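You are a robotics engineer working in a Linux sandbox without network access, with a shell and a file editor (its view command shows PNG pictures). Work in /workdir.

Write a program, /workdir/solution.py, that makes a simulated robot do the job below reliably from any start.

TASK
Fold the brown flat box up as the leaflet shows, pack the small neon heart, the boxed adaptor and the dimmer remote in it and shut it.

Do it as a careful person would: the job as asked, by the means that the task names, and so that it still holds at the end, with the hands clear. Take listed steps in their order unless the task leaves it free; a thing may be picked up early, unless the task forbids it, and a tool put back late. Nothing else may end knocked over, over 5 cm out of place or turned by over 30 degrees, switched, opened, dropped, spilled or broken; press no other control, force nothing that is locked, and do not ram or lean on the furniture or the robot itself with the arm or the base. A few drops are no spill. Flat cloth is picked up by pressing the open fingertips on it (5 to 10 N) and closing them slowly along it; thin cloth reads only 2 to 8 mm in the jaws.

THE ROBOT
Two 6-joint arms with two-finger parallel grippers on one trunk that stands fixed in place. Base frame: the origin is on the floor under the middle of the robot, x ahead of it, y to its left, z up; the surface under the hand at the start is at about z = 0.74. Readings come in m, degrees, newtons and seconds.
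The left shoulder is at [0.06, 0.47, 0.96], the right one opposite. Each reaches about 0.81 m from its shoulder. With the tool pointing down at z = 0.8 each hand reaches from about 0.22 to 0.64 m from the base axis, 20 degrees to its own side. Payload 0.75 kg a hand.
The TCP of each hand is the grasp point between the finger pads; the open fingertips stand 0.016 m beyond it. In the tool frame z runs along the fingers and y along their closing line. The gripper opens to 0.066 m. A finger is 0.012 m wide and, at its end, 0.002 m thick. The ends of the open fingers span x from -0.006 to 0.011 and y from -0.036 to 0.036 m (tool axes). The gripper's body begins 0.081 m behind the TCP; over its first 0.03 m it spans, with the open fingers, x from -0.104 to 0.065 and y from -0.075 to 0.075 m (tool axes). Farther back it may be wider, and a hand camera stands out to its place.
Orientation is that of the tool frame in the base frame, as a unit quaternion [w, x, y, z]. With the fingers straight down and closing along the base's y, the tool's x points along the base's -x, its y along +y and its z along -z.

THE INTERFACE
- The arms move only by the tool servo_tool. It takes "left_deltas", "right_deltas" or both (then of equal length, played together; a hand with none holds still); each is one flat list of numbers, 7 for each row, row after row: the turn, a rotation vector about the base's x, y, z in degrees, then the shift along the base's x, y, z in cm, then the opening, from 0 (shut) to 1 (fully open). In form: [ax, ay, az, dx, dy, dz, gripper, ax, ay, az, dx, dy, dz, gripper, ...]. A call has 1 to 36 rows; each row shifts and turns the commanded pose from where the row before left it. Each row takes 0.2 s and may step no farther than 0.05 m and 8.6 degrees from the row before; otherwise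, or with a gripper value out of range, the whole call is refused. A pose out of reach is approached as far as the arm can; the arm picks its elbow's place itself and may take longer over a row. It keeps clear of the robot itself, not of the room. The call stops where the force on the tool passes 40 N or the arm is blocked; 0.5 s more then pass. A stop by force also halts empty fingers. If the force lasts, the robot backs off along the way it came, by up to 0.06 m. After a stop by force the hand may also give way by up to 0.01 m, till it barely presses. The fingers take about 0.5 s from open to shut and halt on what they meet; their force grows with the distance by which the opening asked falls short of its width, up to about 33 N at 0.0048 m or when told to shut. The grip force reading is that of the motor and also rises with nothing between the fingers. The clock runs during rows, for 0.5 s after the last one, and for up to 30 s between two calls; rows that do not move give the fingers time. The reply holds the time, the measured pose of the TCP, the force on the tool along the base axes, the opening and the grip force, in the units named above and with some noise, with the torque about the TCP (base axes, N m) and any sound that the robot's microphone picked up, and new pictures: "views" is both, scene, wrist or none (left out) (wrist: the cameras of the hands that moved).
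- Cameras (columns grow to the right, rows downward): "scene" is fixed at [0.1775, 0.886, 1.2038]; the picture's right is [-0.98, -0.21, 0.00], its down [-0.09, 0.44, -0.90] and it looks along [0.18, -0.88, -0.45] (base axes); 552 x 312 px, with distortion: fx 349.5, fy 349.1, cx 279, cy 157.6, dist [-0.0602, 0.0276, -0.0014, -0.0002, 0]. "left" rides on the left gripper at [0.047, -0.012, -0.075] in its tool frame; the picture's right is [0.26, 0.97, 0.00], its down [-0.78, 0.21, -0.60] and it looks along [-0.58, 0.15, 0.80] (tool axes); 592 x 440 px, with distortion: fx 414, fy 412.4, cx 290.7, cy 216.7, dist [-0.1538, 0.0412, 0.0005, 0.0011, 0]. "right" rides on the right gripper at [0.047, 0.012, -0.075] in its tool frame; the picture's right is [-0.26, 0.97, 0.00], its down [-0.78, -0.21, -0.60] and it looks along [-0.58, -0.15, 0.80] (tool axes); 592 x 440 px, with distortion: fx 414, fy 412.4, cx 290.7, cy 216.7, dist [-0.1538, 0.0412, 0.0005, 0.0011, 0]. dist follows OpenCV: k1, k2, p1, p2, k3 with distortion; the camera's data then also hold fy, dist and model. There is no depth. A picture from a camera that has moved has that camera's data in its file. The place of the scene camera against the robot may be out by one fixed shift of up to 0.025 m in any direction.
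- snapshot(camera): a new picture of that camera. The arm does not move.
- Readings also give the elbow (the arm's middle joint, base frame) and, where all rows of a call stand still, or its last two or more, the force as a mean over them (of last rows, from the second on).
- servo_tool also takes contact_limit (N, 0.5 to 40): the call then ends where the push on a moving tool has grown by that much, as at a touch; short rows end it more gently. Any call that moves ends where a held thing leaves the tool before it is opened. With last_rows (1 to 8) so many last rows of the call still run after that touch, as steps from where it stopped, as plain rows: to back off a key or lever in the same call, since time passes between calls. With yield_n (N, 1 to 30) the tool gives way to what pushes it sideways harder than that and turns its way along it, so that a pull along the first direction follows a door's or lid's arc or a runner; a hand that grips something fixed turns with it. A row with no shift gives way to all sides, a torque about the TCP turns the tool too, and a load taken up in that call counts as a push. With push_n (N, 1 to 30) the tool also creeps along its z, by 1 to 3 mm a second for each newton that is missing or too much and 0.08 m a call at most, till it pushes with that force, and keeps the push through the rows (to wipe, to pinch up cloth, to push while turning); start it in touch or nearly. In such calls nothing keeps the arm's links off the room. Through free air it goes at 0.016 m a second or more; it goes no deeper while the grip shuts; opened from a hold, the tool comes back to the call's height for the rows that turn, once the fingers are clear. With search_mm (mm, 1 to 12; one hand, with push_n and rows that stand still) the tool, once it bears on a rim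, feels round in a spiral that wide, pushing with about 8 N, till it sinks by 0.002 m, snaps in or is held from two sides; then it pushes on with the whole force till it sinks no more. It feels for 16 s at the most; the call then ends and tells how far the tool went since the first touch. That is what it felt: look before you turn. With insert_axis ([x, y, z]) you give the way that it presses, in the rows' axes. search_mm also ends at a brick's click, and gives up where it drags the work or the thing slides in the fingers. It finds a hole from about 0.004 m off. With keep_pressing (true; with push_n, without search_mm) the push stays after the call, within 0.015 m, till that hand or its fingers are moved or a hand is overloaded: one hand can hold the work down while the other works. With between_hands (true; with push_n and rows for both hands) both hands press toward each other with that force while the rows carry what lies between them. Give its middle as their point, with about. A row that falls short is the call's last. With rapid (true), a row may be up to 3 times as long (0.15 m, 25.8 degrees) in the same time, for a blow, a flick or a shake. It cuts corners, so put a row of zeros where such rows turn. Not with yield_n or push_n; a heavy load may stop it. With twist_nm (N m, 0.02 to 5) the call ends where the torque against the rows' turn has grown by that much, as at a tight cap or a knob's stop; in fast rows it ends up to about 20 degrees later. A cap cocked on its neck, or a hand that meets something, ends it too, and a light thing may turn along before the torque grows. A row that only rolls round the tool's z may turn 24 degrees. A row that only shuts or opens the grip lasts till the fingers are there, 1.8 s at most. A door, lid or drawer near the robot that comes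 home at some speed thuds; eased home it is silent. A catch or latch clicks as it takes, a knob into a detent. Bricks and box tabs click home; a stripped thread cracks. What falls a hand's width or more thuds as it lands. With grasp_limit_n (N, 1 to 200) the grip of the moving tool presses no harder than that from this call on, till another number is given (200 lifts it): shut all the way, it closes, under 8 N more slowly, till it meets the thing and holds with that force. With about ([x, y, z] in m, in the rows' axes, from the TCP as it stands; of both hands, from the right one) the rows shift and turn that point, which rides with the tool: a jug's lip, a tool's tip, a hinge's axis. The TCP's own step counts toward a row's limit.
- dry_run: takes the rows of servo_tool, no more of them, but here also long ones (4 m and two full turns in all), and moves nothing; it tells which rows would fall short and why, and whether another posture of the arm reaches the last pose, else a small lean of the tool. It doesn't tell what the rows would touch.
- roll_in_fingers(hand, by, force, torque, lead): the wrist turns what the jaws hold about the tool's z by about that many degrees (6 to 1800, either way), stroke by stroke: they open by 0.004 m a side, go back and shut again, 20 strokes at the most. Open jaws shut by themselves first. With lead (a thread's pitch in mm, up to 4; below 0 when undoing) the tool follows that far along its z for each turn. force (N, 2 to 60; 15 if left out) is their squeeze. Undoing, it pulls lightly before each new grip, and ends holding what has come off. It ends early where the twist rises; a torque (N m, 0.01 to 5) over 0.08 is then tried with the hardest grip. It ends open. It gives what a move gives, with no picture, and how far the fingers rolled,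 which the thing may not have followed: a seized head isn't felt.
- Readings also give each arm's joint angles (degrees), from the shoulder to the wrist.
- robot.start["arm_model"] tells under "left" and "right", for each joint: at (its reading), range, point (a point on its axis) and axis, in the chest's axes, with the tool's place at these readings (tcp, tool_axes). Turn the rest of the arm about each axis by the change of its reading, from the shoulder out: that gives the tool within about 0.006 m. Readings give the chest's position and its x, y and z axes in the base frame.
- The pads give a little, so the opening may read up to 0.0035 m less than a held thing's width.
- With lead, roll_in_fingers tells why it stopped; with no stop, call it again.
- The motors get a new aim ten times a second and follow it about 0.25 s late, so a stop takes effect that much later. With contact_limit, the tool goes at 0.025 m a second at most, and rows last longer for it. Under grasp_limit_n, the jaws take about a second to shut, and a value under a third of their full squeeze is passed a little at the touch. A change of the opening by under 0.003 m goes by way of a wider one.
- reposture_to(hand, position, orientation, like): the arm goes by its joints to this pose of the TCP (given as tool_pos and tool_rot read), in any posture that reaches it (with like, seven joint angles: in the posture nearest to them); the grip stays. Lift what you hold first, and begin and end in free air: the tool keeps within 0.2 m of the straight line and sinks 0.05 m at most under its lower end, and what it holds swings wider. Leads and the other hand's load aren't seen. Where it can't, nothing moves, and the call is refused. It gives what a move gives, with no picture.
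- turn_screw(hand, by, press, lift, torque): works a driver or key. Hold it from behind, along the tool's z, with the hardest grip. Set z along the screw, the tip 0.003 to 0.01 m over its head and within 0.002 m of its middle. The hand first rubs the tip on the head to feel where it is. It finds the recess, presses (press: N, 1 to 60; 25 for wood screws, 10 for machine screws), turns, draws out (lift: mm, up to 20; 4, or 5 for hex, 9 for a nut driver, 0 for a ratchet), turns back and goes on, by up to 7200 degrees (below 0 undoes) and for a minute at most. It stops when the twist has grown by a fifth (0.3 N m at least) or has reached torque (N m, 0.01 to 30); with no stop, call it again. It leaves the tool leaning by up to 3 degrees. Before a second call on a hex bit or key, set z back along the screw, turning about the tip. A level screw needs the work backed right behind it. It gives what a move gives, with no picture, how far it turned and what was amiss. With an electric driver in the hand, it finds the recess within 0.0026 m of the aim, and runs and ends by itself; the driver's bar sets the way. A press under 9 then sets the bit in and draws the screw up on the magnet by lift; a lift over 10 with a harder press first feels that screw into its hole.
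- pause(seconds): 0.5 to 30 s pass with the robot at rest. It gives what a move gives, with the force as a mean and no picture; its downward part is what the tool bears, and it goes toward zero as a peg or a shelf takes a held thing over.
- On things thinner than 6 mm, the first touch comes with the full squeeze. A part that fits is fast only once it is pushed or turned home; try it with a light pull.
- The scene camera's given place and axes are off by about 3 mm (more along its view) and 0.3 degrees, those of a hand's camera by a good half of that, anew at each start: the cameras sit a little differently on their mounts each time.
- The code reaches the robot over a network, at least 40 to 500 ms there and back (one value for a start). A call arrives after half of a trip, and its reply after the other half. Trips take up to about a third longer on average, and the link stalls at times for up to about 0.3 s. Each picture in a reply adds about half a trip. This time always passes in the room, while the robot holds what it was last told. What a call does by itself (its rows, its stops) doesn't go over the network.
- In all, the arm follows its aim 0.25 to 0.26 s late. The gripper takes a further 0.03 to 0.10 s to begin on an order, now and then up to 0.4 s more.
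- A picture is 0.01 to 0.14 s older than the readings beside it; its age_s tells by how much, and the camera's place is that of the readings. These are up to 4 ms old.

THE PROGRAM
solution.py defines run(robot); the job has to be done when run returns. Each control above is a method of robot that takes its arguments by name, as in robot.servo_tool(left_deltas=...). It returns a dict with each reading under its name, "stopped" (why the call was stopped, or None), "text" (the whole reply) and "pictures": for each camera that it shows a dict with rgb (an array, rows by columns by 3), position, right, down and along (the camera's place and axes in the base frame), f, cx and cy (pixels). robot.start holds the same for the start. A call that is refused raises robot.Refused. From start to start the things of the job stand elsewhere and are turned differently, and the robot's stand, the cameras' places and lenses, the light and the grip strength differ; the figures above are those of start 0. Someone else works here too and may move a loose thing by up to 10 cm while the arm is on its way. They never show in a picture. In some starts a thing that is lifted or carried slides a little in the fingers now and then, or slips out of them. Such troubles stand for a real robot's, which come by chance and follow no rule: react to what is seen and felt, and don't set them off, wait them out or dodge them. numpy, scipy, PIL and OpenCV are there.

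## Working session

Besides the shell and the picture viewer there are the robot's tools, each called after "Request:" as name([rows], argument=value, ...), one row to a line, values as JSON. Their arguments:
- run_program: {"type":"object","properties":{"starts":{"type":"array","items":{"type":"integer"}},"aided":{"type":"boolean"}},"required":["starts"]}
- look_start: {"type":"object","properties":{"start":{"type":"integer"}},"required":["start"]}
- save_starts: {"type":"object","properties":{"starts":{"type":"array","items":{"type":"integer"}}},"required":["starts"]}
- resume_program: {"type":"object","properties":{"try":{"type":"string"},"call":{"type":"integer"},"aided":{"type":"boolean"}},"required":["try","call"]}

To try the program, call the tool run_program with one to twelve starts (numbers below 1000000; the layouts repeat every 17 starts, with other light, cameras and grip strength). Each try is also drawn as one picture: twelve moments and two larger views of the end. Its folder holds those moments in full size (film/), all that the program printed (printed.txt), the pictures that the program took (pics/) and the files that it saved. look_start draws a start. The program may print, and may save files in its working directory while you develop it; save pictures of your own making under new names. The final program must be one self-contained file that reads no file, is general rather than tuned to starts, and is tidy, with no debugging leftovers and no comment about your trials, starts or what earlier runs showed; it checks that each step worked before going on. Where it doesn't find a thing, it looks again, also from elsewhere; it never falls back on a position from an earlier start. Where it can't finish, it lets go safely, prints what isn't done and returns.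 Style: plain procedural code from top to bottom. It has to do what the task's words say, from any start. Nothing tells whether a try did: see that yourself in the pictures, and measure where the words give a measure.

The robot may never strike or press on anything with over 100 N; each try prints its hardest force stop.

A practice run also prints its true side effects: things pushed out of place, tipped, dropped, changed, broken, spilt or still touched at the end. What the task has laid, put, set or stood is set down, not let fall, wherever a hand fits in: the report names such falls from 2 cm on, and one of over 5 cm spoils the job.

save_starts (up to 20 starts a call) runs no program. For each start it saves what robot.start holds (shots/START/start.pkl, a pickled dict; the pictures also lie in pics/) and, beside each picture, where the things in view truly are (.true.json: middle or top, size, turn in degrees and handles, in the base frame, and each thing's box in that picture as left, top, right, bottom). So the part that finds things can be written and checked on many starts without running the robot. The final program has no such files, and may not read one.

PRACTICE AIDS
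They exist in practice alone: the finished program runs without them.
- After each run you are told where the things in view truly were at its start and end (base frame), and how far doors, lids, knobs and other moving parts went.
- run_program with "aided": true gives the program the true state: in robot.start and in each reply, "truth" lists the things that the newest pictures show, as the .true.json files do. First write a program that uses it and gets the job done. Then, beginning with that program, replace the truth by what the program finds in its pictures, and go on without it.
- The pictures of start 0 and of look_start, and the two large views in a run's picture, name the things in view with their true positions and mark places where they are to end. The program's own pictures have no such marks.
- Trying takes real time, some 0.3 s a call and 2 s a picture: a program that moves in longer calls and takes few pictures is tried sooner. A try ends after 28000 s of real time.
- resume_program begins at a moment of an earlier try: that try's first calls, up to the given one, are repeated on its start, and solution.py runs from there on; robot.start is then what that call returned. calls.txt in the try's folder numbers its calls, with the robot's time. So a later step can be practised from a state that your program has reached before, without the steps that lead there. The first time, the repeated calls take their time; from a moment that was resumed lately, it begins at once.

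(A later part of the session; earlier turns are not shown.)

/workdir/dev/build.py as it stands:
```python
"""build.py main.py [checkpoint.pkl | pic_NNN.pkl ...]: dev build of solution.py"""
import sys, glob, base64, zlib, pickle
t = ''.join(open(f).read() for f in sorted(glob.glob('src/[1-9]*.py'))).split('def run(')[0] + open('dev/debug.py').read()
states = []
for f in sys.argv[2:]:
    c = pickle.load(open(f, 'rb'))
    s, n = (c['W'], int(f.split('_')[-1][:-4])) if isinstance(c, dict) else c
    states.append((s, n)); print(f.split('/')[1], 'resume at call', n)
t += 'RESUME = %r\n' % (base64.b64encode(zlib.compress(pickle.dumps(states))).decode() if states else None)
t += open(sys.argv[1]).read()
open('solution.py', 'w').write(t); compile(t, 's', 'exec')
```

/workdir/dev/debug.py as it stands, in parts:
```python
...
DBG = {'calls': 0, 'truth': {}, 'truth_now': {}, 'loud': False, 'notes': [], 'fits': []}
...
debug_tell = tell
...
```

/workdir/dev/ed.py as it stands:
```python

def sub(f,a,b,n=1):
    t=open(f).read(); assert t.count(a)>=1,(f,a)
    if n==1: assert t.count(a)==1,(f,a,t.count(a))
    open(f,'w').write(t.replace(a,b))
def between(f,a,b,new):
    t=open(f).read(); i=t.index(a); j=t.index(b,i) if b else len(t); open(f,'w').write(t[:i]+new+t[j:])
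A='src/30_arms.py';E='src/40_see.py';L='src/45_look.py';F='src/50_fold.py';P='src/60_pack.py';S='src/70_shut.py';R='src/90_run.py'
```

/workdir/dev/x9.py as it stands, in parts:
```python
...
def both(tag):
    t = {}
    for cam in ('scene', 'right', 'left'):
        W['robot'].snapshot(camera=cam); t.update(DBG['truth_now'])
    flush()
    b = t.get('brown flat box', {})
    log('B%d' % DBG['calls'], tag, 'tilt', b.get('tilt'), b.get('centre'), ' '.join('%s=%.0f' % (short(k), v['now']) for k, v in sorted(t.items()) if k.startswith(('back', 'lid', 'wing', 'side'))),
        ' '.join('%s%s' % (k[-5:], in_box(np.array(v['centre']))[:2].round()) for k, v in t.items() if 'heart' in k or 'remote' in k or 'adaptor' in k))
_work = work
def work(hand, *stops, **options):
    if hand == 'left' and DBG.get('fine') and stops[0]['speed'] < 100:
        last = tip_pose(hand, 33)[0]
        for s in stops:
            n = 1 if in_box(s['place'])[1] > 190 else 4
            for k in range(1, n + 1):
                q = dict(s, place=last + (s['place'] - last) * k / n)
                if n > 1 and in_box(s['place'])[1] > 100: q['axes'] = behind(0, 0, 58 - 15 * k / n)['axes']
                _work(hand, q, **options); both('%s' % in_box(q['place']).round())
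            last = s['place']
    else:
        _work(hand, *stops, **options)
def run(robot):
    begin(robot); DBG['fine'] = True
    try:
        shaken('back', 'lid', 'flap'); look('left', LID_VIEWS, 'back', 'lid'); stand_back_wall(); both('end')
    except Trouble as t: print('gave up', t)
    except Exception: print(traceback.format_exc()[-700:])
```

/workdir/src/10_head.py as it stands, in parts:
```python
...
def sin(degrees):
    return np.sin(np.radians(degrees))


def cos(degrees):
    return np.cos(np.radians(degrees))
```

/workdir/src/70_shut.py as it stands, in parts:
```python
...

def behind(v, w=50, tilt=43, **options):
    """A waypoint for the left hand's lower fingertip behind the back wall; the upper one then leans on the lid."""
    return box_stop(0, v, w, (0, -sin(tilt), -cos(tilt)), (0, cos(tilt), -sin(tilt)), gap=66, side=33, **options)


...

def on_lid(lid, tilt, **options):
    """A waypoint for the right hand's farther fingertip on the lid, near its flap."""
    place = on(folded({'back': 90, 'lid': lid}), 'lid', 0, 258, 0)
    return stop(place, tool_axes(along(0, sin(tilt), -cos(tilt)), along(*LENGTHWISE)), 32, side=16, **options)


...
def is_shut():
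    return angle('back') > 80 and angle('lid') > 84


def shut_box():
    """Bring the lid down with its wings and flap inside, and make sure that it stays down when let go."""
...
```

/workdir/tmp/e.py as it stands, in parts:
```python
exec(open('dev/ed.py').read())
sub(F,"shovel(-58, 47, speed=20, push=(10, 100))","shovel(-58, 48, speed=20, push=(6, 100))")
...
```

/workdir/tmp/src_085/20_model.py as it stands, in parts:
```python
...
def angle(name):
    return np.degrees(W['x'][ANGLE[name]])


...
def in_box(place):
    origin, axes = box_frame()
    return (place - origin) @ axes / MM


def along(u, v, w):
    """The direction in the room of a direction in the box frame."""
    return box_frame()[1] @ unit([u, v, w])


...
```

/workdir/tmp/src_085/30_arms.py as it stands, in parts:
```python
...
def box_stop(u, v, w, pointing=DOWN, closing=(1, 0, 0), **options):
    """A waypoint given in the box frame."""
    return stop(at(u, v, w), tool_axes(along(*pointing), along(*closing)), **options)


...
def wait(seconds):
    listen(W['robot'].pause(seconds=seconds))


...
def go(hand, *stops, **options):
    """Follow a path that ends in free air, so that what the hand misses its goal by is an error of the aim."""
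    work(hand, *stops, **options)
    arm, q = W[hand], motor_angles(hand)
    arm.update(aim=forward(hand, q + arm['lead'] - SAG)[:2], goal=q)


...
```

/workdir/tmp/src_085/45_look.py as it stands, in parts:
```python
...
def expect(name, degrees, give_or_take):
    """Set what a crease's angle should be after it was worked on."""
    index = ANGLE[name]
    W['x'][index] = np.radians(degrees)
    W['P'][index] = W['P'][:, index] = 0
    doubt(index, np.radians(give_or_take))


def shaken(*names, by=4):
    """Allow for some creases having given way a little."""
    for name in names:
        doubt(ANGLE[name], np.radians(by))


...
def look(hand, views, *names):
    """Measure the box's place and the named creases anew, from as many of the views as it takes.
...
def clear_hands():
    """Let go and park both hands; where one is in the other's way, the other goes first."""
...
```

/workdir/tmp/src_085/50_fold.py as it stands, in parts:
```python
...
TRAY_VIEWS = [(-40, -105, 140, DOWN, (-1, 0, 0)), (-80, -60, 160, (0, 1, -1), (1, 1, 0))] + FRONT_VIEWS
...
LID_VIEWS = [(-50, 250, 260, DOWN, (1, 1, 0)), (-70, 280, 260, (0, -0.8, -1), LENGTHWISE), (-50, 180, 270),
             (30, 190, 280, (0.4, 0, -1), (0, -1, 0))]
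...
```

```bash
cd /workdir; d=$(ls -d runs/088*); cat $d/log.txt | cut -c1-220; sed -n '5,$p' $d/moves.txt | cut -c1-110
```

```text
L490 t983 (0.344 0.075 1) e(-2 -6 0) back=22/23 lid=23/22 l226:0.99
L493 t989 (0.345 0.080 1) e(-1 -1 0) r154:0.98
B500 [  0. 200.  44.] tilt 0 [0.346, 0.08, 0.741] back=31 be+=88 be-=87 lid=29 side+=89 side-=89 wing+=90 wing-=88 heart[-28.  41.] aptor[38.  2.] emote[-38. -29.]
B504 [  0. 183.  45.] tilt 0 [0.346, 0.079, 0.741] back=37 be-=87 lid=33 side-=89 wing+=90 wing-=88 heart[-28.  40.] aptor[38.  2.] emote[-38. -30.]
B508 [ -0. 165.  47.] tilt 0 [0.346, 0.079, 0.741] back=44 be-=87 lid=38 side+=89 side-=89 wing+=90 wing-=88 heart[-28.  40.] aptor[38.  2.] emote[-38. -30.]
B512 [  0. 147.  49.] tilt 0 [0.346, 0.079, 0.741] back=51 be-=87 lid=47 side+=89 side-=89 wing+=90 wing-=88 heart[-28.  40.] aptor[38.  2.] emote[-38. -30.]
B516 [ -0. 130.  50.] tilt 0 [0.347, 0.079, 0.741] back=59 be-=87 lid=55 side-=89 wing+=90 wing-=88 heart[-28.  40.] aptor[38.  2.] emote[-38. -30.]
B520 [  0. 118.  50.] tilt 0 [0.347, 0.079, 0.741] back=65 be-=89 lid=58 side-=89 wing+=90 wing-=88 heart[-28.  39.] aptor[38.  1.] emote[-38. -31.]
B524 [ -0. 106.  50.] tilt 0 [0.35, 0.075, 0.741] back=67 be-=95 lid=57 side-=89 wing+=90 wing-=89 heart[-25.  30.] aptor[41. -3.] emote[-35. -34.]
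B528 [-0. 95. 50.] tilt 0 [0.349, 0.075, 0.741] back=80 lid=54 side-=89 wing+=89 wing-=88 heart[-26.  29.] aptor[40. -2.] emote[-36. -34.]
B532 [-0. 83. 50.] tilt 0 [0.348, 0.076, 0.741] back=89 lid=48 side-=89 wing+=89 wing-=88 heart[-27.  29.] aptor[40. -2.] emote[-36. -34.]
T534 behind (0.348, 0.076, 0.741, 1.0, 0) back=90 flap=48 front=90 inner=89 lid=47 side-=89 top=91 wing+=89 wing-=88
B538 end tilt 0 [0.348, 0.076, 0.741] back=90 lid=47 side+=89 side-=89 wing+=89 wing-=88 heart[-27.  29.] aptor[40. -2.] emote[-36. -34.]
#494 t993 l [ -1.4 272.6  89.7] e[-1.4  0.1  1.7] F[1. 2. 1.] w65.5 N0 
#495 t1000 r [  0.7 -95.4  40.6] e[ 0.7 -0.4 -1.4] F[-2. -2.  2.] w63.9 N0 
#496 t1001 r [ -1.3 -87.4  41.1] e[-1.3 -1.4 -0.9] F[0. 1. 1.] w63.9 N0 
#497 t1003 l [  3.5 184.3  71.8] e[ 3.5  1.8 -0.2] F[-2.  1.  0.] w65.5 N0 
#501 t1004 l [  4.4 165.2  75.2] e[4.4 2.  2.9] F[-1.  1. -2.] w65.5 N0 
#505 t1006 l [  4.2 145.7  75.4] e[4.2 1.7 2.9] F[-1.  1. -2.] w65.5 N0 
#509 t1007 l [  6.  126.3  76.2] e[6.  1.4 3.7] F[-0.  2. -1.] w65.5 N0 
#513 t1009 l [  6.1 107.1  76.5] e[6.1 1.2 4. ] F[-1.  3.  0.] w65.5 N0 
#517 t1010 l [ 6.  93.  74.9] e[ 6.  -1.1  2.4] F[-3.  6.  5.] w65.5 N0 
#521 t1012 l [ 9.1 86.8 75.1] e[9.1 4.4 2.6] F[-3. 12.  8.] w65.3 N0 
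#525 t1013 l [ 4.5 68.8 72.6] e[ 4.5 -1.8  0.1] F[-1.  2.  2.] w65.5 N0 
#529 t1015 l [ 3.4 56.9 71.9] e[ 3.4 -2.  -0.6] F[-1.  3.  1.] w65.5 N0 
#535 t1023 r [  -0.2 -168.2  175.8] e[-0.2  1.8  5.8] F[ 3.  2. -1.] w63.9 N0 
```

```bash
cd /workdir; python3 - <<'E'
exec(open('dev/ed.py').read())
between(S,'def behind(','def on_lid','''def behind(v, w=50, tilt=43, gap=66, **options):
    """A waypoint for the left hand's lower fingertip behind the back wall; the upper one then leans on the lid."""
    pointing, closing = (0, -sin(tilt), -cos(tilt)), (0, cos(tilt), -sin(tilt))
    return box_stop(0, v, w, pointing, closing, gap=gap, side=gap / 2, **options)


def bend_back_wall():
    """Bend the back wall up by itself with closed fingertips, so that it keeps ahead of the lid afterwards.
    Where the lid comes first, its wings land on the back ears."""
    path = [behind(v, w, 52, 2, speed=60) for v, w in ((290, 60), (200, 32), (122, 26), (100, 40))]
    work('left', *path, behind(83, 47, 52, 2, speed=30, press=along(0, -1, 0) * 3))
    wait(7)
    debug_tell('upright')
    go('left', *path[::-1], behind(290, 60, 58))


def stand_back_wall():
    """With the right hand against the front wall, push the back wall upright and keep it so."""
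    def block(v, w, **options):
        return box_stop(0, v, w, (0, 1, -1), gap=66, **options)

    look('right', TRAY_VIEWS)
    go('left', behind(310, 130, 58, swing=True), behind(290, 60, 58))
    go('right', block(-125, 95, swing=True), block(-95, 42, speed=60))
    work('right', block(-86, 42, speed=20))
    if angle('back') < angle('lid') + 20:
        bend_back_wall()
    work('left', behind(200, 44, 58, speed=80), behind(130, speed=60), behind(83, speed=30, press=along(0, -1, 0) * 3))
    wait(5)
    debug_tell('behind')
    go('right', block(-115, 60, speed=60), block(-170, 170))
    expect('back', 89, 3)
    expect('lid', 50, 15)
    shaken('flap')


''')
t=open('dev/x9.py').read()
t=t.replace("""    if hand == 'left' and DBG.get('fine') and stops[0]['speed'] < 100:
""","""    if hand == 'left' and stops[0]['gap'] == 2:
        for s in stops:
            _work(hand, s, **options); both('c%s' % in_box(s['place']).round())
    elif hand == 'left' and DBG.get('fine') and stops[0]['speed'] == 80 and len(stops) == 3:
""").replace("shaken('back', 'lid', 'flap'); look('left', LID_VIEWS, 'back', 'lid'); stand_back_wall(); both('end')","shut_box(); both('end'); clear_hands()")
open('dev/x9.py','w').write(t)
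E
python3 dev/build.py dev/x9.py runs/078_start41/ck_18.pkl runs/078_start50/ck_18.pkl runs/075_start21/ck_18.pkl
```

```text
078_start41 resume at call 458
078_start50 resume at call 487
075_start21 resume at call 460
```

Request:
resume_program(try="078_start50", call=487, aided=true)

```text
start 50: the program ran to its end; ended at 1118 s after 125 calls; force stops 0; side effects: none; picture: runs/089_start50/film.png
truly, at the start (base frame, m): brown flat box middle [0.352, 0.135, 0.741], turned -5.0 degrees; small neon heart middle [0.608, -0.165, 0.749], turned 161.0 degrees; brown flat box inside top [0.352, 0.137, 0.743], turned -5.0 degrees; boxed adaptor middle [0.422, -0.12, 0.752], turned 12.0 degrees; dimmer remote middle [0.319, -0.109, 0.748], turned -68.0 degrees; brown flat box left side middle [0.23, 0.146, 0.741], turned to 0.0 degrees (shut 90.0, open 0.0); brown flat box front wall middle [0.343, 0.027, 0.741], turned to -0.0 degrees (shut 90.0, open 0.0); brown flat box back wall middle [0.362, 0.243, 0.741], turned to -0.0 degrees (shut 90.0, open 0.0); brown flat box wall top middle [0.34, -0.003, 0.741], turned to -0.0 degrees (shut 90.0, open 0.0); brown flat box left front ear middle [0.22, 0.039, 0.741], turned to -0.0 degrees (shut 90.0, open 0.0); brown flat box left back ear middle [0.239, 0.253, 0.741], turned to 0.0 degrees (shut 90.0, open 0.0); brown flat box inner wall middle [0.337, -0.032, 0.741], turned to -0.0 degrees (shut 90.0, open 0.0); brown flat box right side middle [0.475, 0.124, 0.741], turned to 0.0 degrees (shut 90.0, open 0.0); brown flat box right front ear middle [0.465, 0.017, 0.741], turned to -0.0 degrees (shut 90.0, open 0.0); brown flat box right back ear middle [0.484, 0.231, 0.741], turned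 to 0.0 degrees (shut 90.0, open 0.0); brown flat box lid middle [0.371, 0.345, 0.741], turned to 0.0 degrees (shut 90.0, open 0.0)
truly, at the end (base frame, m): slotted deck middle [0.513, -0.302, 0.773], turned -105.0 degrees; pink light bar middle [0.29, -0.405, 0.749], turned -90.0 degrees; deck rest middle [0.515, -0.298, 0.75], turned -102.0 degrees; green light bar middle [0.245, -0.405, 0.749], turned -90.0 degrees; brown flat box wall top middle [0.355, -0.003, 0.794], turned to 90.9 degrees (shut 90.0, open 0.0); blue light bar middle [0.2, -0.405, 0.749], turned -90.0 degrees; brown flat box back wall middle [0.349, 0.158, 0.768], turned to 87.5 degrees (shut 90.0, open 0.0); brown flat box lid middle [0.352, 0.083, 0.796], turned to 91.1 degrees (shut 90.0, open 0.0); thumb nut middle [0.21, -0.535, 0.747], turned 90.0 degrees; brown flat box left lid wing middle [0.259, 0.076, 0.776], turned to 88.4 degrees (shut 90.0, open 0.0); brown flat box left side middle [0.255, 0.072, 0.768], turned to 89.4 degrees (shut 90.0, open 0.0); brown flat box right side middle [0.449, 0.079, 0.768], turned to 89.4 degrees (shut 90.0, open 0.0); leaflet middle [0.65, 0.17, 0.873], turned -87.0 degrees
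truly, parts that move: brown flat box left side turns from 90 (shut) to 0 (open) degrees: 0 at the start, 0 to 89.4 on the way, 89.4 at the end; brown flat box front wall turns from 90 (shut) to 0 (open) degrees: -0 at the start, -0 to 90.5 on the way, 89.5 at the end; brown flat box back wall turns from 90 (shut) to 0 (open) degrees: -0 at the start, -0 to 90.5 on the way, 87.5 at the end; brown flat box wall top turns from 90 (shut) to 0 (open) degrees: -0 at the start, -0 to 91.6 on the way, 90.9 at the end; brown flat box left front ear turns from 90 (shut) to 0 (open) degrees: -0 at the start, -0 to 89.6 on the way, 89.6 at the end; brown flat box left back ear turns from 90 (shut) to 0 (open) degrees: 0 at the start, 0 to 90 on the way, 89.4 at the end; brown flat box inner wall turns from 90 (shut) to 0 (open) degrees: -0 at the start, -0 to 88.6 on the way, 88.4 at the end; brown flat box right side turns from 90 (shut) to 0 (open) degrees: 0 at the start, 0 to 89.4 on the way, 89.4 at the end
```

```bash
cd /workdir; d=$(ls -d runs/089*); cat $d/log.txt | sed 's/side[+-]=89 //g; s/wing[+-]=[0-9]* //g' | cut -c1-170; grep ' l ' $d/moves.txt | head -24 | cut -c1-100
```

```text
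L490 t984 (0.344 0.076 1) e(-2 -5 0) back=22/23 lid=23/22 l228:1.00
L493 t989 (0.345 0.080 1) e(-1 -1 0) r155:0.98
B500 c[  0. 290.  60.] tilt 0 [0.346, 0.081, 0.741] back=23 be+=88 be-=87 lid=22 heart[-28.  41.] aptor[37.  4.] emote[-38. -29.]
B504 c[  0. 200.  32.] tilt 0 [0.346, 0.08, 0.741] back=25 be-=87 lid=25 heart[-28.  41.] aptor[37.  4.] emote[-38. -29.]
B508 c[  0. 122.  26.] tilt 0 [0.347, 0.078, 0.741] back=30 be-=87 lid=47 heart[-28.  39.] aptor[38.  1.] emote[-38. -32.]
B512 c[  0. 100.  40.] tilt 0 [0.35, 0.075, 0.741] back=54 be-=87 lid=31 heart[-24.  35.] aptor[41. -3.] emote[-35. -35.]
B516 c[-0. 83. 47.] tilt 0 [0.35, 0.075, 0.741] back=82 lid=31 heart[-24.  35.] aptor[41. -3.] emote[-35. -35.]
T518 upright (0.35, 0.075, 0.742, 1.0, 0) back=83 flap=48 front=90 inner=88 lid=31 top=91 wing-=88
B522 c[  0. 100.  40.] tilt 0 [0.35, 0.075, 0.741] back=58 be-=89 lid=32 heart[-24.  35.] aptor[41. -3.] emote[-35. -35.]
B526 c[  0. 122.  26.] tilt 0 [0.35, 0.076, 0.741] back=40 be-=89 lid=34 heart[-25.  36.] aptor[41. -1.] emote[-35. -33.]
B530 c[  0. 200.  32.] tilt 0 [0.35, 0.077, 0.741] back=40 be-=89 lid=31 heart[-25.  36.] aptor[41. -1.] emote[-35. -33.]
B534 c[  0. 290.  60.] tilt 0 [0.35, 0.077, 0.741] back=40 be-=89 lid=31 heart[-25.  36.] aptor[41. -1.] emote[-35. -33.]
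B538 c[  0. 290.  60.] tilt 0 [0.35, 0.077, 0.741] back=40 be-=89 lid=31 heart[-25.  36.] aptor[41. -1.] emote[-35. -33.]
B542 [  0. 200.  44.] tilt 0 [0.35, 0.077, 0.741] back=40 be-=89 lid=30 heart[-25.  36.] aptor[41. -1.] emote[-35. -33.]
B546 [ -0. 183.  46.] tilt 0 [0.35, 0.077, 0.741] back=40 be-=89 lid=30 heart[-25.  36.] aptor[41. -1.] emote[-35. -33.]
B550 [ -0. 165.  47.] tilt 0 [0.35, 0.077, 0.741] back=48 be-=89 lid=34 heart[-25.  37.] aptor[41. -1.] emote[-35. -33.]
B554 [  0. 148.  48.] tilt 0 [0.35, 0.077, 0.741] back=56 be-=89 lid=39 heart[-25.  37.] aptor[41. -0.] emote[-35. -33.]
B558 [ -0. 130.  50.] tilt 0 [0.35, 0.077, 0.741] back=66 be-=89 lid=45 heart[-25.  37.] aptor[41. -0.] emote[-35. -33.]
B562 [ -0. 118.  50.] tilt 0 [0.35, 0.077, 0.741] back=74 be-=89 lid=49 heart[-25.  37.] aptor[41. -0.] emote[-35. -33.]
B566 [ -0. 106.  50.] tilt 0 [0.35, 0.077, 0.741] back=81 lid=49 heart[-25.  37.] aptor[41. -0.] emote[-35. -33.]
B570 [-0. 95. 50.] tilt 0 [0.35, 0.077, 0.741] back=87 lid=49 heart[-25.  37.] aptor[41. -0.] emote[-35. -33.]
B574 [-0. 83. 50.] tilt 0 [0.35, 0.077, 0.741] back=90 lid=51 heart[-25.  36.] aptor[41. -0.] emote[-35. -33.]
T576 behind (0.35, 0.077, 0.741, 1.0, 0) back=90 flap=48 front=90 inner=89 lid=51 top=91 wing-=88
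L579 t1057 (0.349 0.076 1) e(-1 0 -0) lid=50/51 flap=47/48 r182:0.90 r182:0.90 r182:0.90
T584 bent (0.353, 0.074, 0.741, 2.0, 0) back=85 be-=89 flap=122 front=90 fre-=90 inner=89 lid=62 top=91 wing-=88
#585 t1068 r [  3.9 -38.9 105.3] e[ 3.9  3.7 48.7] F[-0. -2. -0.] w35.5 N2 stopped in row 3 (right hand): the held thing left the tool; the commanded pose is now the meas
T587 in (0.353, 0.076, 0.741, 2.0, 0) back=88 be-=89 flap=133 front=90 fre-=90 inner=89 lid=84 top=91 wing-=88
T589 let (0.352, 0.075, 0.741, 2.0, 0) back=87 be-=89 flap=115 front=90 fre-=90 inner=89 lid=80 top=91 wing-=88
L594 t1082 (0.352 0.073 2) e(0 -3 0) flap=70/89 r129:0.98
L603 t1107 (0.352 0.074 2) e(0 -2 -0) flap=70/88 r132:0.98
B606 end tilt 0 [0.352, 0.076, 0.741] back=88 be-=89 lid=91 
#489 t984 l [-51.  252.2 264.8] e[-1.   2.2  4.8] F[ 1. -0. -2.] w65.5 N0 
#491 t986 l [ -7.8 342.5 235.9] e[ 0.4 -1.9 -5.5] F[ 1. -0.  1.] w65.5 N0 
#494 t993 l [ -1.5 273.4  88.9] e[-1.5  0.9  0.9] F[1. 1. 1.] w65.5 N0 
#497 t1003 l [  3.1 288.8  61.2] e[ 3.1 -0.5  0.4] F[-1. -1.  1.] w2.9 N0 
#501 t1006 l [  3.4 201.1  33.5] e[3.4 1.7 0.7] F[-2.  1.  2.] w2.9 N0 
#505 t1008 l [  4.5 123.4  24.8] e[ 4.5  2.  -2. ] F[-2.  4.  2.] w2.9 N0 
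#509 t1010 l [  8.7 106.   41.2] e[8.7 6.6 0.4] F[-1.  7.  2.] w2.5 N0 
#513 t1012 l [ 8.4 82.1 51.9] e[ 8.4 -0.3  4.1] F[ 1.  3. -1.] w2.9 N0 
#519 t1021 l [  5.6 101.4  44. ] e[5.6 2.  3.2] F[-1.  6. 11.] w3.4 N2 
#523 t1023 l [ -1.2 120.2  24.6] e[-1.2 -1.2 -2.2] F[-0. -0.  1.] w2.9 N0 
#527 t1025 l [  1.  199.3  34.8] e[ 1.  -0.1  2. ] F[ 0.  0. -3.] w2.9 N0 
#531 t1028 l [  5.2 290.2  63.5] e[5.2 0.8 2.7] F[-1.  1. -3.] w2.9 N0 
#535 t1030 l [  2.1 274.5  91.1] e[2.1 1.9 3.1] F[ 2.  2. -2.] w65.8 N0 
#539 t1032 l [  1.1 182.5  70.6] e[ 1.1 -0.  -1.4] F[-2. -0.  2.] w65.8 N0 
#543 t1033 l [  3.1 160.6  73.2] e[ 3.1 -2.6  0.9] F[ 1.  0. -2.] w65.8 N0 
#547 t1035 l [  2.2 141.9  72.5] e[ 2.2 -2.1  0. ] F[-0.  1. -2.] w65.8 N0 
#551 t1036 l [  3.2 123.4  73.1] e[ 3.2 -1.5  0.5] F[-0.  2. -2.] w65.8 N0 
#555 t1038 l [  3.2 103.5  72.8] e[ 3.2 -2.4  0.3] F[-1.  1. -1.] w65.8 N0 
#559 t1040 l [ 1.2 89.4 71.1] e[ 1.2 -4.7 -1.4] F[-2.  3.  2.] w65.8 N0 
#563 t1041 l [ 1.2 77.7 69.4] e[ 1.2 -4.7 -3.1] F[-1.  2.  1.] w65.7 N0 
#567 t1042 l [ 0.8 64.4 69.4] e[ 0.8 -6.2 -3.2] F[-2.  2.  0.] w65.7 N0 
#571 t1044 l [ 1.1 53.1 69.6] e[ 1.1 -5.7 -2.9] F[-2.  3.  2.] w65.8 N0 
#599 t1098 l [  3.4 123.  161.8] e[ 3.4 -2.8 -0.7] F[-1.  1. -2.] w65.8 N0 
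#601 t1104 l [ -9.  347.2 244.7] e[0.3 0.1 3.3] F[ 0. -0. -2.] w65.8 N0 
```

```bash
cd /workdir; python3 - <<'E'
exec(open('dev/ed.py').read())
sub(S,"""    path = [behind(v, w, 52, 2, speed=60) for v, w in ((290, 60), (200, 32), (122, 26), (100, 40))]
    work('left', *path, behind(83, 47, 52, 2, speed=30, press=along(0, -1, 0) * 3))
""","""    path = [behind(v, w, 50, 2, speed=60) for v, w in ((290, 60), (190, 20), (118, 14), (102, 32))]
    work('left', *path, behind(83, 43, 50, 2, speed=30, press=along(0, -1, 0) * 3))
""")
sub(S,"    return angle('back') > 80 and angle('lid') > 84\n","    return angle('back') > 80 and angle('back') + angle('lid') > 174\n")
t=open('dev/x9.py').read()
t=t.replace("shut_box(); both('end'); clear_hands()","shaken('back', 'lid', 'flap'); look('left', LID_VIEWS, 'back', 'lid'); stand_back_wall(); both('end')")
t=t.replace("stops[0]['gap'] == 2:","stops[0]['gap'] == 2 and stops[-1]['gap'] == 2:")
open('dev/x9.py','w').write(t)
E
python3 dev/build.py dev/x9.py runs/078_start41/ck_18.pkl runs/078_start50/ck_18.pkl runs/075_start21/ck_18.pkl
```

```text
078_start41 resume at call 458
078_start50 resume at call 487
075_start21 resume at call 460
```

Request:
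resume_program(try="078_start50", call=487, aided=true)

```text
start 50: the program ran to its end; ended at 1048 s after 74 calls; force stops 0; side effects: order box lid is still touched; picture: runs/090_start50/film.png
truly, at the start (base frame, m): brown flat box middle [0.352, 0.135, 0.741], turned -5.0 degrees; small neon heart middle [0.608, -0.165, 0.749], turned 161.0 degrees; brown flat box inside top [0.352, 0.137, 0.743], turned -5.0 degrees; boxed adaptor middle [0.422, -0.12, 0.752], turned 12.0 degrees; dimmer remote middle [0.319, -0.109, 0.748], turned -68.0 degrees; brown flat box left side middle [0.23, 0.146, 0.741], turned to 0.0 degrees (shut 90.0, open 0.0); brown flat box front wall middle [0.343, 0.027, 0.741], turned to -0.0 degrees (shut 90.0, open 0.0); brown flat box back wall middle [0.362, 0.243, 0.741], turned to -0.0 degrees (shut 90.0, open 0.0); brown flat box wall top middle [0.34, -0.003, 0.741], turned to -0.0 degrees (shut 90.0, open 0.0); brown flat box left front ear middle [0.22, 0.039, 0.741], turned to -0.0 degrees (shut 90.0, open 0.0); brown flat box left back ear middle [0.239, 0.253, 0.741], turned to 0.0 degrees (shut 90.0, open 0.0); brown flat box inner wall middle [0.337, -0.032, 0.741], turned to -0.0 degrees (shut 90.0, open 0.0); brown flat box right side middle [0.475, 0.124, 0.741], turned to 0.0 degrees (shut 90.0, open 0.0); brown flat box right front ear middle [0.465, 0.017, 0.741], turned to -0.0 degrees (shut 90.0, open 0.0); brown flat box right back ear middle [0.484, 0.231, 0.741], turned to 0.0 degrees (shut 90.0, open 0.0); brown flat box lid middle [0.371, 0.345, 0.741], turned to 0.0 degrees (shut 90.0, open 0.0)
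truly, at the end (base frame, m): brown flat box middle [0.352, 0.076, 0.741], turned 1.0 degrees; small neon heart middle [0.321, 0.115, 0.752], turned -90.0 degrees; brown flat box inside top [0.352, 0.078, 0.743], turned 1.0 degrees; boxed adaptor middle [0.388, 0.079, 0.755], turned 91.0 degrees; dimmer remote middle [0.313, 0.045, 0.751], turned 180.0 degrees; brown flat box back wall middle [0.35, 0.158, 0.768], turned to 90.5 degrees (shut 90.0, open 0.0); brown flat box lid middle [0.351, 0.099, 0.843], turned to 50.0 degrees (shut 90.0, open 0.0); brown flat box left lid wing middle [0.259, 0.081, 0.83], turned to 88.5 degrees (shut 90.0, open 0.0); brown flat box right lid wing middle [0.443, 0.085, 0.83], turned to 89.8 degrees (shut 90.0, open 0.0); brown flat box lid flap middle [0.353, 0.018, 0.889], turned to 48.1 degrees (shut 90.0, open 0.0); brown flat box left side middle [0.255, 0.075, 0.768], turned to 89.3 degrees (shut 90.0, open 0.0); brown flat box right side middle [0.448, 0.078, 0.768], turned to 89.3 degrees (shut 90.0, open 0.0); brown flat box wall top middle [0.353, -0.002, 0.795], turned to 90.5 degrees (shut 90.0, open 0.0); brown flat box inner wall middle [0.353, 0.002, 0.768], turned to 88.7 degrees (shut 90.0, open 0.0); brown flat box front wall middle [0.353, -0.005, 0.768], turned to 89.5 degrees (shut 90.0, open 0.0); leaflet middle [0.65, 0.17, 0.873], turned -87.0 degrees
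truly, parts that move: brown flat box left side turns from 90 (shut) to 0 (open) degrees: 0 at the start, 0 to 89.3 on the way, 89.3 at the end; brown flat box front wall turns from 90 (shut) to 0 (open) degrees: -0 at the start, -0 to 90.5 on the way, 89.5 at the end; brown flat box back wall turns from 90 (shut) to 0 (open) degrees: -0 at the start, -0 to 90.5 on the way, 90.5 at the end; brown flat box wall top turns from 90 (shut) to 0 (open) degrees: -0 at the start, -0 to 90.8 on the way, 90.5 at the end; brown flat box left front ear turns from 90 (shut) to 0 (open) degrees: -0 at the start, -0 to 89.6 on the way, 89.6 at the end; brown flat box left back ear turns from 90 (shut) to 0 (open) degrees: 0 at the start, 0 to 89.1 on the way, 88.9 at the end; brown flat box inner wall turns from 90 (shut) to 0 (open) degrees: -0 at the start, -0 to 88.7 on the way, 88.7 at the end; brown flat box right side turns from 90 (shut) to 0 (open) degrees: 0 at the start, 0 to 89.3 on the way, 89.3 at the end
```

```bash
cd /workdir; d=$(ls -d runs/090*); cat $d/log.txt | sed 's/side[+-]=89 //g; s/wing[+-]=[0-9]* //g; s/aptor.*//' | cut -c1-170; grep ' l ' $d/moves.txt | sed -n '4,9p' | cut -c1-100
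```

```text
L490 t984 (0.344 0.076 1) e(-2 -5 0) back=22/23 lid=23/22 l228:1.00
L493 t989 (0.345 0.080 1) e(-1 -1 0) r154:0.99
B500 c[ -0. 290.  60.] tilt 0 [0.346, 0.081, 0.741] back=23 be+=88 be-=87 lid=22 heart[-28.  41.] 
B504 c[  0. 190.  20.] tilt 0 [0.346, 0.079, 0.742] back=11 be-=87 lid=45 heart[-28.  40.] 
B508 c[ -0. 118.  14.] tilt 0 [0.35, 0.077, 0.741] back=31 be-=87 lid=48 heart[-25.  37.] 
B512 c[ -0. 102.  32.] tilt 1 [0.351, 0.077, 0.743] back=49 be-=87 lid=31 heart[-24.  37.] 
B516 c[-0. 83. 43.] tilt 2 [0.352, 0.077, 0.744] back=79 be-=89 lid=30 heart[-23.  36.] 
T518 upright (0.352, 0.075, 0.741, 1.0, 0) back=83 flap=48 front=90 inner=89 lid=30 top=90 wing-=88
B523 [ -0. 200.  44.] tilt 0 [0.352, 0.076, 0.741] back=40 be-=89 lid=28 heart[-23.  36.] 
B527 [ -0. 183.  46.] tilt 0 [0.352, 0.076, 0.741] back=40 be-=89 lid=28 heart[-23.  36.] 
B531 [ -0. 165.  47.] tilt 0 [0.352, 0.076, 0.741] back=48 be-=89 lid=32 heart[-23.  36.] 
B535 [  0. 148.  48.] tilt 0 [0.352, 0.077, 0.741] back=57 be-=89 lid=37 heart[-23.  36.] 
B539 [  0. 130.  50.] tilt 0 [0.352, 0.077, 0.741] back=67 be-=89 lid=44 heart[-23.  36.] 
B543 [ -0. 118.  50.] tilt 0 [0.352, 0.077, 0.741] back=75 be-=89 lid=47 heart[-23.  36.] 
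B547 [  0. 107.  50.] tilt 0 [0.352, 0.077, 0.741] back=80 lid=47 heart[-23.  36.] 
B551 [ 0. 95. 50.] tilt 0 [0.352, 0.077, 0.741] back=87 lid=47 heart[-23.  36.] 
B555 [-0. 83. 50.] tilt 0 [0.351, 0.077, 0.741] back=90 lid=50 heart[-23.  36.] 
T557 behind (0.352, 0.077, 0.741, 1.0, 0) back=90 flap=48 front=90 inner=89 lid=50 top=90 wing-=88
B561 end tilt 0 [0.352, 0.076, 0.741] back=90 lid=50 heart[-23.  36.] 
#497 t1003 l [  3.9 290.5  61.4] e[3.9 1.1 0.6] F[-2.  0.  2.] w2.9 N0 
#501 t1006 l [  6.3 194.   23.3] e[6.3 4.6 2.5] F[-3.  4.  6.] w2.9 N0 
#505 t1008 l [  4.2 118.9  12.6] e[ 4.2  1.5 -2.2] F[-1.  1.  2.] w2.9 N0 
#509 t1010 l [  5.3 104.8  30.5] e[ 5.3  3.5 -2.3] F[-1.  4. -4.] w2.5 N0 
#513 t1012 l [ 5.8 83.4 43.9] e[5.8 1.  0.1] F[-1.  4. -3.] w2.4 N0 
#519 t1025 l [  4.4 274.2  90.3] e[4.4 1.6 2.3] F[-1.  0. -0.] w65.8 N0 
```

```bash
cd /workdir; python3 - <<'E'
exec(open('dev/ed.py').read())
sub(S,"((290, 60), (190, 20), (118, 14), (102, 32))]","((290, 60), (190, 28), (120, 15), (103, 33))]")
sub(S,"behind(83, 43, 50, 2, speed=30","behind(80, 39, 50, 2, speed=30")
t=open('dev/x9.py').read()
t=t.replace("shaken('back', 'lid', 'flap'); look('left', LID_VIEWS, 'back', 'lid'); stand_back_wall(); both('end')","shut_box(); both('end'); clear_hands()")
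open('dev/x9.py','w').write(t)
E
python3 dev/build.py dev/x9.py runs/078_start41/ck_18.pkl runs/078_start50/ck_18.pkl runs/075_start21/ck_18.pkl
```

```text
078_start41 resume at call 458
078_start50 resume at call 487
075_start21 resume at call 460
```

Request:
resume_program(try="075_start21", call=460, aided=true)

```text
start 21: the program ran to its end; ended at 983 s after 105 calls; force stops 2, the hardest at 42 N; side effects: none; picture: runs/091_start21/film.png
truly, at the start (base frame, m): brown flat box middle [0.391, 0.135, 0.741], turned -10.0 degrees; small neon heart middle [0.578, -0.184, 0.749], turned 95.0 degrees; brown flat box inside top [0.391, 0.137, 0.743], turned -10.0 degrees; boxed adaptor middle [0.445, -0.15, 0.752], turned -106.0 degrees; dimmer remote middle [0.322, -0.143, 0.748], turned -102.0 degrees; brown flat box back wall middle [0.409, 0.242, 0.741], turned to -0.0 degrees (shut 90.0, open 0.0); brown flat box front wall middle [0.373, 0.029, 0.741], turned to -0.0 degrees (shut 90.0, open 0.0); brown flat box left side middle [0.269, 0.156, 0.741], turned to 0.0 degrees (shut 90.0, open 0.0); brown flat box right side middle [0.512, 0.115, 0.741], turned to 0.0 degrees (shut 90.0, open 0.0); brown flat box wall top middle [0.368, -0.001, 0.741], turned to -0.0 degrees (shut 90.0, open 0.0); brown flat box left back ear middle [0.288, 0.262, 0.741], turned to 0.0 degrees (shut 90.0, open 0.0); brown flat box right back ear middle [0.53, 0.221, 0.741], turned to 0.0 degrees (shut 90.0, open 0.0); brown flat box left front ear middle [0.252, 0.05, 0.741], turned to -0.0 degrees (shut 90.0, open 0.0); brown flat box right front ear middle [0.494, 0.009, 0.741], turned to -0.0 degrees (shut 90.0, open 0.0); brown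 flat box inner wall middle [0.363, -0.03, 0.741], turned to -0.0 degrees (shut 90.0, open 0.0); brown flat box lid middle [0.426, 0.344, 0.741], turned to 0.0 degrees (shut 90.0, open 0.0)
truly, at the end (base frame, m): pink light bar middle [0.34, -0.355, 0.749], turned -90.0 degrees; green light bar middle [0.295, -0.355, 0.749], turned -90.0 degrees; blue light bar middle [0.25, -0.355, 0.749], turned -90.0 degrees; slotted deck middle [0.475, -0.35, 0.773], turned -90.0 degrees; deck rest middle [0.475, -0.35, 0.75], turned -90.0 degrees; brown flat box wall top middle [0.351, -0.017, 0.795], turned to 88.2 degrees (shut 90.0, open 0.0); brown flat box front wall middle [0.351, -0.021, 0.768], turned to 89.5 degrees (shut 90.0, open 0.0); brown flat box lid flap middle [0.351, -0.009, 0.771], turned to 87.0 degrees (shut 90.0, open 0.0); thumb nut middle [0.26, -0.485, 0.747], turned 90.0 degrees; brown flat box lid middle [0.352, 0.068, 0.794], turned to 92.7 degrees (shut 90.0, open 0.0); brown flat box left lid wing middle [0.259, 0.066, 0.774], turned to 88.0 degrees (shut 90.0, open 0.0); brown flat box left side middle [0.255, 0.062, 0.768], turned to 89.3 degrees (shut 90.0, open 0.0); brown flat box right side middle [0.449, 0.06, 0.768], turned to 89.3 degrees (shut 90.0, open 0.0); leaflet middle [0.693, 0.244, 0.873], turned -87.0 degrees
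truly, parts that move: brown flat box back wall turns from 90 (shut) to 0 (open) degrees: -0 at the start, -1.6 to 90.5 on the way, 87.6 at the end; brown flat box front wall turns from 90 (shut) to 0 (open) degrees: -0 at the start, -1.7 to 91.2 on the way, 89.5 at the end; brown flat box left side turns from 90 (shut) to 0 (open) degrees: 0 at the start, 0 to 143.8 on the way, 89.3 at the end; brown flat box right side turns from 90 (shut) to 0 (open) degrees: 0 at the start, 0 to 142.3 on the way, 89.3 at the end; brown flat box wall top turns from 90 (shut) to 0 (open) degrees: -0 at the start, -0.2 to 97.8 on the way, 88.2 at the end; brown flat box left back ear turns from 90 (shut) to 0 (open) degrees: 0 at the start, -17.1 to 148.3 on the way, 89.5 at the end; brown flat box right back ear turns from 90 (shut) to 0 (open) degrees: 0 at the start, -13.1 to 138.7 on the way, 89.4 at the end; brown flat box left front ear turns from 90 (shut) to 0 (open) degrees: -0 at the start, -16.8 to 147.5 on the way, 89.6 at the end
```

```bash
cd /workdir; d=$(ls -d runs/091*); cat $d/log.txt | sed 's/side[+-]=89 //g; s/aptor.*//' | cut -c1-170 | head -40; grep ' l ' $d/moves.txt | sed -n '4,20p' | cut -c1-100
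```

```text
L463 t863 (0.353 0.068 -2) e(4 -4 -1) back=19/21 lid=31/29 be+=87/81 l266:1.00
L466 t868 (0.353 0.070 -2) e(4 -2 -1) top=89/83 inner=90/96 be+=87/81 r154:0.99
B473 c[  0. 290.  60.] tilt 0 [0.35, 0.074, 0.741] back=21 be+=81 be-=84 lid=29 side-=90 wing+=88 wing-=87 heart[-36.  45.] 
B477 c[ -0. 190.  28.] tilt 0 [0.35, 0.074, 0.741] back=10 be+=81 be-=84 lid=50 side-=90 wing+=88 wing-=87 heart[-36.  45.] 
B481 c[ -0. 120.  15.] tilt 0 [0.352, 0.072, 0.741] back=24 be+=81 be-=84 lid=56 side-=90 wing+=88 wing-=87 heart[-33.  43.] 
B485 c[  0. 103.  33.] tilt 2 [0.357, 0.068, 0.744] back=39 be+=85 be-=85 lid=40 wing+=88 wing-=87 heart[-28.  39.] 
B489 c[-0. 80. 39.] tilt 0 [0.353, 0.069, 0.741] back=90 be+=90 be-=90 lid=36 wing-=87 heart[-32.  38.] 
T491 upright (0.354, 0.069, 0.742, -2.0, 0) back=90 be+=90 be-=90 flap=47 front=90 inner=97 lid=36 top=82 wing-=87
B496 [ -0. 200.  44.] tilt 0 [0.352, 0.073, 0.741] back=47 be+=86 be-=87 lid=34 wing+=88 wing-=87 heart[-33.  42.] 
B500 [  0. 183.  46.] tilt 0 [0.352, 0.073, 0.741] back=47 be+=86 be-=87 lid=34 wing+=88 wing-=87 heart[-33.  42.] 
B504 [  0. 165.  47.] tilt 0 [0.352, 0.073, 0.741] back=50 be+=86 be-=87 lid=36 wing+=88 wing-=87 heart[-33.  42.] 
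B508 [ -0. 148.  48.] tilt 0 [0.352, 0.073, 0.741] back=60 be+=87 be-=87 lid=42 wing+=88 wing-=87 heart[-33.  42.] 
B512 [  0. 130.  50.] tilt 0 [0.352, 0.073, 0.741] back=71 be+=88 be-=88 lid=45 wing+=88 wing-=87 heart[-33.  42.] 
B516 [  0. 118.  50.] tilt 0 [0.352, 0.074, 0.741] back=78 be+=89 be-=89 lid=48 wing+=88 wing-=87 heart[-33.  42.] 
B520 [ -0. 106.  50.] tilt 0 [0.352, 0.074, 0.741] back=85 be+=89 be-=89 lid=48 wing+=88 wing-=87 heart[-33.  42.] 
B524 [-0. 95. 50.] tilt 0 [0.352, 0.074, 0.741] back=90 be+=90 be-=90 lid=48 wing+=88 wing-=87 heart[-33.  42.] 
B528 [-0. 83. 50.] tilt 0 [0.353, 0.073, 0.741] back=90 be+=90 be-=90 lid=53 wing+=88 wing-=87 heart[-33.  42.] 
T530 behind (0.353, 0.072, 0.741, -2.0, 0) back=90 be+=90 be-=90 flap=47 front=90 inner=97 lid=53 top=82 wing+=88 wing-=87
L533 t926 (0.357 0.067 -2) e(5 -1 -0) top=89/82 inner=90/97 lid=51/52 flap=44/47 r164:0.95
T538 bent (0.355, 0.066, 0.741, -1.0, 0) back=85 be+=89 be-=89 flap=122 front=90 fre-=90 inner=97 lid=63 top=82 wing+=88 wing-=87
T540 in (0.355, 0.067, 0.741, -1.0, 0) back=87 be-=89 flap=128 front=90 fre-=90 inner=97 lid=85 top=82 wing+=88 wing-=88
T542 let (0.352, 0.066, 0.741, -2.0, 0) back=89 be-=90 flap=107 front=90 fre-=90 inner=97 lid=83 top=82 wing+=88 wing-=88
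L547 t948 (0.358 0.062 -1) e(5 -2 -0) flap=70/92 r125:0.98
L556 t973 (0.357 0.060 -1) e(5 -1 -0) flap=70/87 r131:0.97
B559 end tilt 0 [0.352, 0.061, 0.741] back=88 be-=90 lid=93 wing+=88 wing-=88 
#470 t881 l [  0.3 289.7  61.4] e[0.3 0.3 0.7] F[ 3.  1. -2.] w2.0 N0 
#474 t884 l [  2.8 191.6  28.1] e[ 2.8  2.3 -0.6] F[-3.  3.  5.] w2.0 N0 
#478 t886 l [  1.6 126.1  11.4] e[ 1.6  6.7 -4.4] F[-3.  7.  4.] w1.6 N0 
#482 t887 l [  8.9 117.9  27.7] e[ 8.9 15.6 -6.1] F[-1. 10. -4.] w0.8 N0 
#486 t889 l [ 2.7 80.6 37.4] e[ 2.7  1.2 -2.4] F[-2.  4. -3.] w1.6 N0 
#492 t902 l [  1.6 272.6  88.7] e[1.6 0.1 0.7] F[-1. -0. -2.] w65.9 N0 
#493 t904 l [ -1.4 182.4  68. ] e[-1.4 -0.1 -4. ] F[-2.  1.  1.] w65.9 N0 
#497 t905 l [ -0.1 163.   73. ] e[-0.1 -0.2  0.7] F[-0.  0. -2.] w65.9 N0 
#501 t906 l [ -0.4 142.5  72.8] e[-0.4 -1.6  0.3] F[-0.  0. -2.] w65.9 N0 
#505 t908 l [ -0.1 123.7  72.3] e[-0.1 -1.2 -0.3] F[-1.  1. -2.] w65.9 N0 
#509 t909 l [  0.3 104.9  72. ] e[ 0.3 -1.  -0.5] F[-0.  1. -2.] w65.9 N0 
#513 t910 l [-1.7 90.6 69.5] e[-1.7 -3.5 -3. ] F[-2.  2.  1.] w65.9 N0 
#517 t911 l [-2.1 78.4 68.6] e[-2.1 -4.  -3.9] F[-3.  2.  0.] w65.9 N0 
#521 t912 l [-2.9 66.1 70.1] e[-2.9 -4.6 -2.4] F[-2.  4.  1.] w65.9 N0 
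#525 t914 l [-1.9 58.1 69. ] e[-1.9 -0.8 -3.5] F[-6.  5.  2.] w65.9 N0 
#552 t963 l [ -5.9 125.1 161.2] e[-5.9 -0.8 -1.3] F[-1. -1. -2.] w65.9 N0 
#554 t969 l [-38.2 355.7 239.8] e[-1.2 -1.3 -1.1] F[-0. -0. -2.] w65.9 N0 
```

```bash
cd /workdir; python3 - <<'E'
exec(open('dev/ed.py').read())
sub(S,"((290, 60), (190, 28), (120, 15), (103, 33))]","((290, 60), (245, 14), (120, 17), (103, 33))]")
t=open('dev/x9.py').read()
t=t.replace("shut_box(); both('end'); clear_hands()","shaken('back', 'lid', 'flap'); look('left', LID_VIEWS, 'back', 'lid'); DBG['fine'] = False; stand_back_wall(); both('end')")
open('dev/x9.py','w').write(t)
E
python3 dev/build.py dev/x9.py runs/078_start41/ck_18.pkl runs/078_start50/ck_18.pkl runs/075_start21/ck_18.pkl
```

```text
078_start41 resume at call 458
078_start50 resume at call 487
075_start21 resume at call 460
```

Request:
resume_program(try="075_start21", call=460, aided=true)

```text
start 21: the program ran to its end; ended at 915 s after 39 calls; force stops 0; side effects: order box back is still touched; order box lid is still touched; picture: runs/092_start21/film.png
truly, at the start (base frame, m): brown flat box middle [0.391, 0.135, 0.741], turned -10.0 degrees; small neon heart middle [0.578, -0.184, 0.749], turned 95.0 degrees; brown flat box inside top [0.391, 0.137, 0.743], turned -10.0 degrees; boxed adaptor middle [0.445, -0.15, 0.752], turned -106.0 degrees; dimmer remote middle [0.322, -0.143, 0.748], turned -102.0 degrees; brown flat box back wall middle [0.409, 0.242, 0.741], turned to -0.0 degrees (shut 90.0, open 0.0); brown flat box front wall middle [0.373, 0.029, 0.741], turned to -0.0 degrees (shut 90.0, open 0.0); brown flat box left side middle [0.269, 0.156, 0.741], turned to 0.0 degrees (shut 90.0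, open 0.0); brown flat box right side middle [0.512, 0.115, 0.741], turned to 0.0 degrees (shut 90.0, open 0.0); brown flat box wall top middle [0.368, -0.001, 0.741], turned to -0.0 degrees (shut 90.0, open 0.0); brown flat box left back ear middle [0.288, 0.262, 0.741], turned to 0.0 degrees (shut 90.0, open 0.0); brown flat box right back ear middle [0.53, 0.221, 0.741], turned to 0.0 degrees (shut 90.0, open 0.0); brown flat box left front ear middle [0.252, 0.05, 0.741], turned to -0.0 degrees (shut 90.0, open 0.0); brown flat box right front ear middle [0.494, 0.009, 0.741], turned to -0.0 degrees (shut 90.0, open 0.0); brown flat box inner wall middle [0.363, -0.03, 0.741], turned to -0.0 degrees (shut 90.0, open 0.0); brown flat box lid middle [0.426, 0.344, 0.741], turned to 0.0 degrees (shut 90.0, open 0.0)
truly, at the end (base frame, m): brown flat box middle [0.35, 0.069, 0.741], turned -2.0 degrees; small neon heart middle [0.32, 0.109, 0.752], turned 88.0 degrees; brown flat box inside top [0.35, 0.071, 0.743], turned -2.0 degrees; boxed adaptor middle [0.392, 0.071, 0.755], turned -92.0 degrees; dimmer remote middle [0.312, 0.041, 0.751], turned 178.0 degrees; brown flat box lid middle [0.351, 0.09, 0.841], turned to 52.4 degrees (shut 90.0, open 0.0); brown flat box back wall middle [0.353, 0.151, 0.768], turned to 90.3 degrees (shut 90.0, open 0.0); brown flat box right back ear middle [0.42, 0.146, 0.769], turned to 89.9 degrees (shut 90.0, open 0.0); brown flat box left back ear middle [0.285, 0.149, 0.769], turned to 89.9 degrees (shut 90.0, open 0.0); brown flat box right lid wing middle [0.443, 0.072, 0.827], turned to 88.1 degrees (shut 90.0, open 0.0); brown flat box left lid wing middle [0.257, 0.077, 0.827], turned to 86.8 degrees (shut 90.0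, open 0.0); brown flat box lid flap middle [0.349, 0.007, 0.883], turned to 46.8 degrees (shut 90.0, open 0.0); brown flat box right side middle [0.447, 0.067, 0.768], turned to 88.8 degrees (shut 90.0, open 0.0); brown flat box left side middle [0.253, 0.072, 0.768], turned to 88.9 degrees (shut 90.0, open 0.0); brown flat box wall top middle [0.348, -0.009, 0.795], turned to 82.5 degrees (shut 90.0, open 0.0); brown flat box inner wall middle [0.348, -0.005, 0.769], turned to 96.6 degrees (shut 90.0, open 0.0)
truly, parts that move: brown flat box back wall turns from 90 (shut) to 0 (open) degrees: -0 at the start, -0 to 90.5 on the way, 90.3 at the end; brown flat box front wall turns from 90 (shut) to 0 (open) degrees: -0 at the start, -0 to 90.5 on the way, 89.5 at the end; brown flat box left side turns from 90 (shut) to 0 (open) degrees: 0 at the start, 0 to 89.8 on the way, 88.9 at the end; brown flat box right side turns from 90 (shut) to 0 (open) degrees: 0 at the start, 0 to 88.8 on the way, 88.8 at the end; brown flat box wall top turns from 90 (shut) to 0 (open) degrees: -0 at the start, -0 to 83 on the way, 82.5 at the end; brown flat box left back ear turns from 90 (shut) to 0 (open) degrees: 0 at the start, 0 to 90 on the way, 89.9 at the end; brown flat box right back ear turns from 90 (shut) to 0 (open) degrees: 0 at the start, 0 to 90 on the way, 89.9 at the end; brown flat box left front ear turns from 90 (shut) to 0 (open) degrees: -0 at the start, -0 to 89.6 on the way, 89.6 at the end
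```

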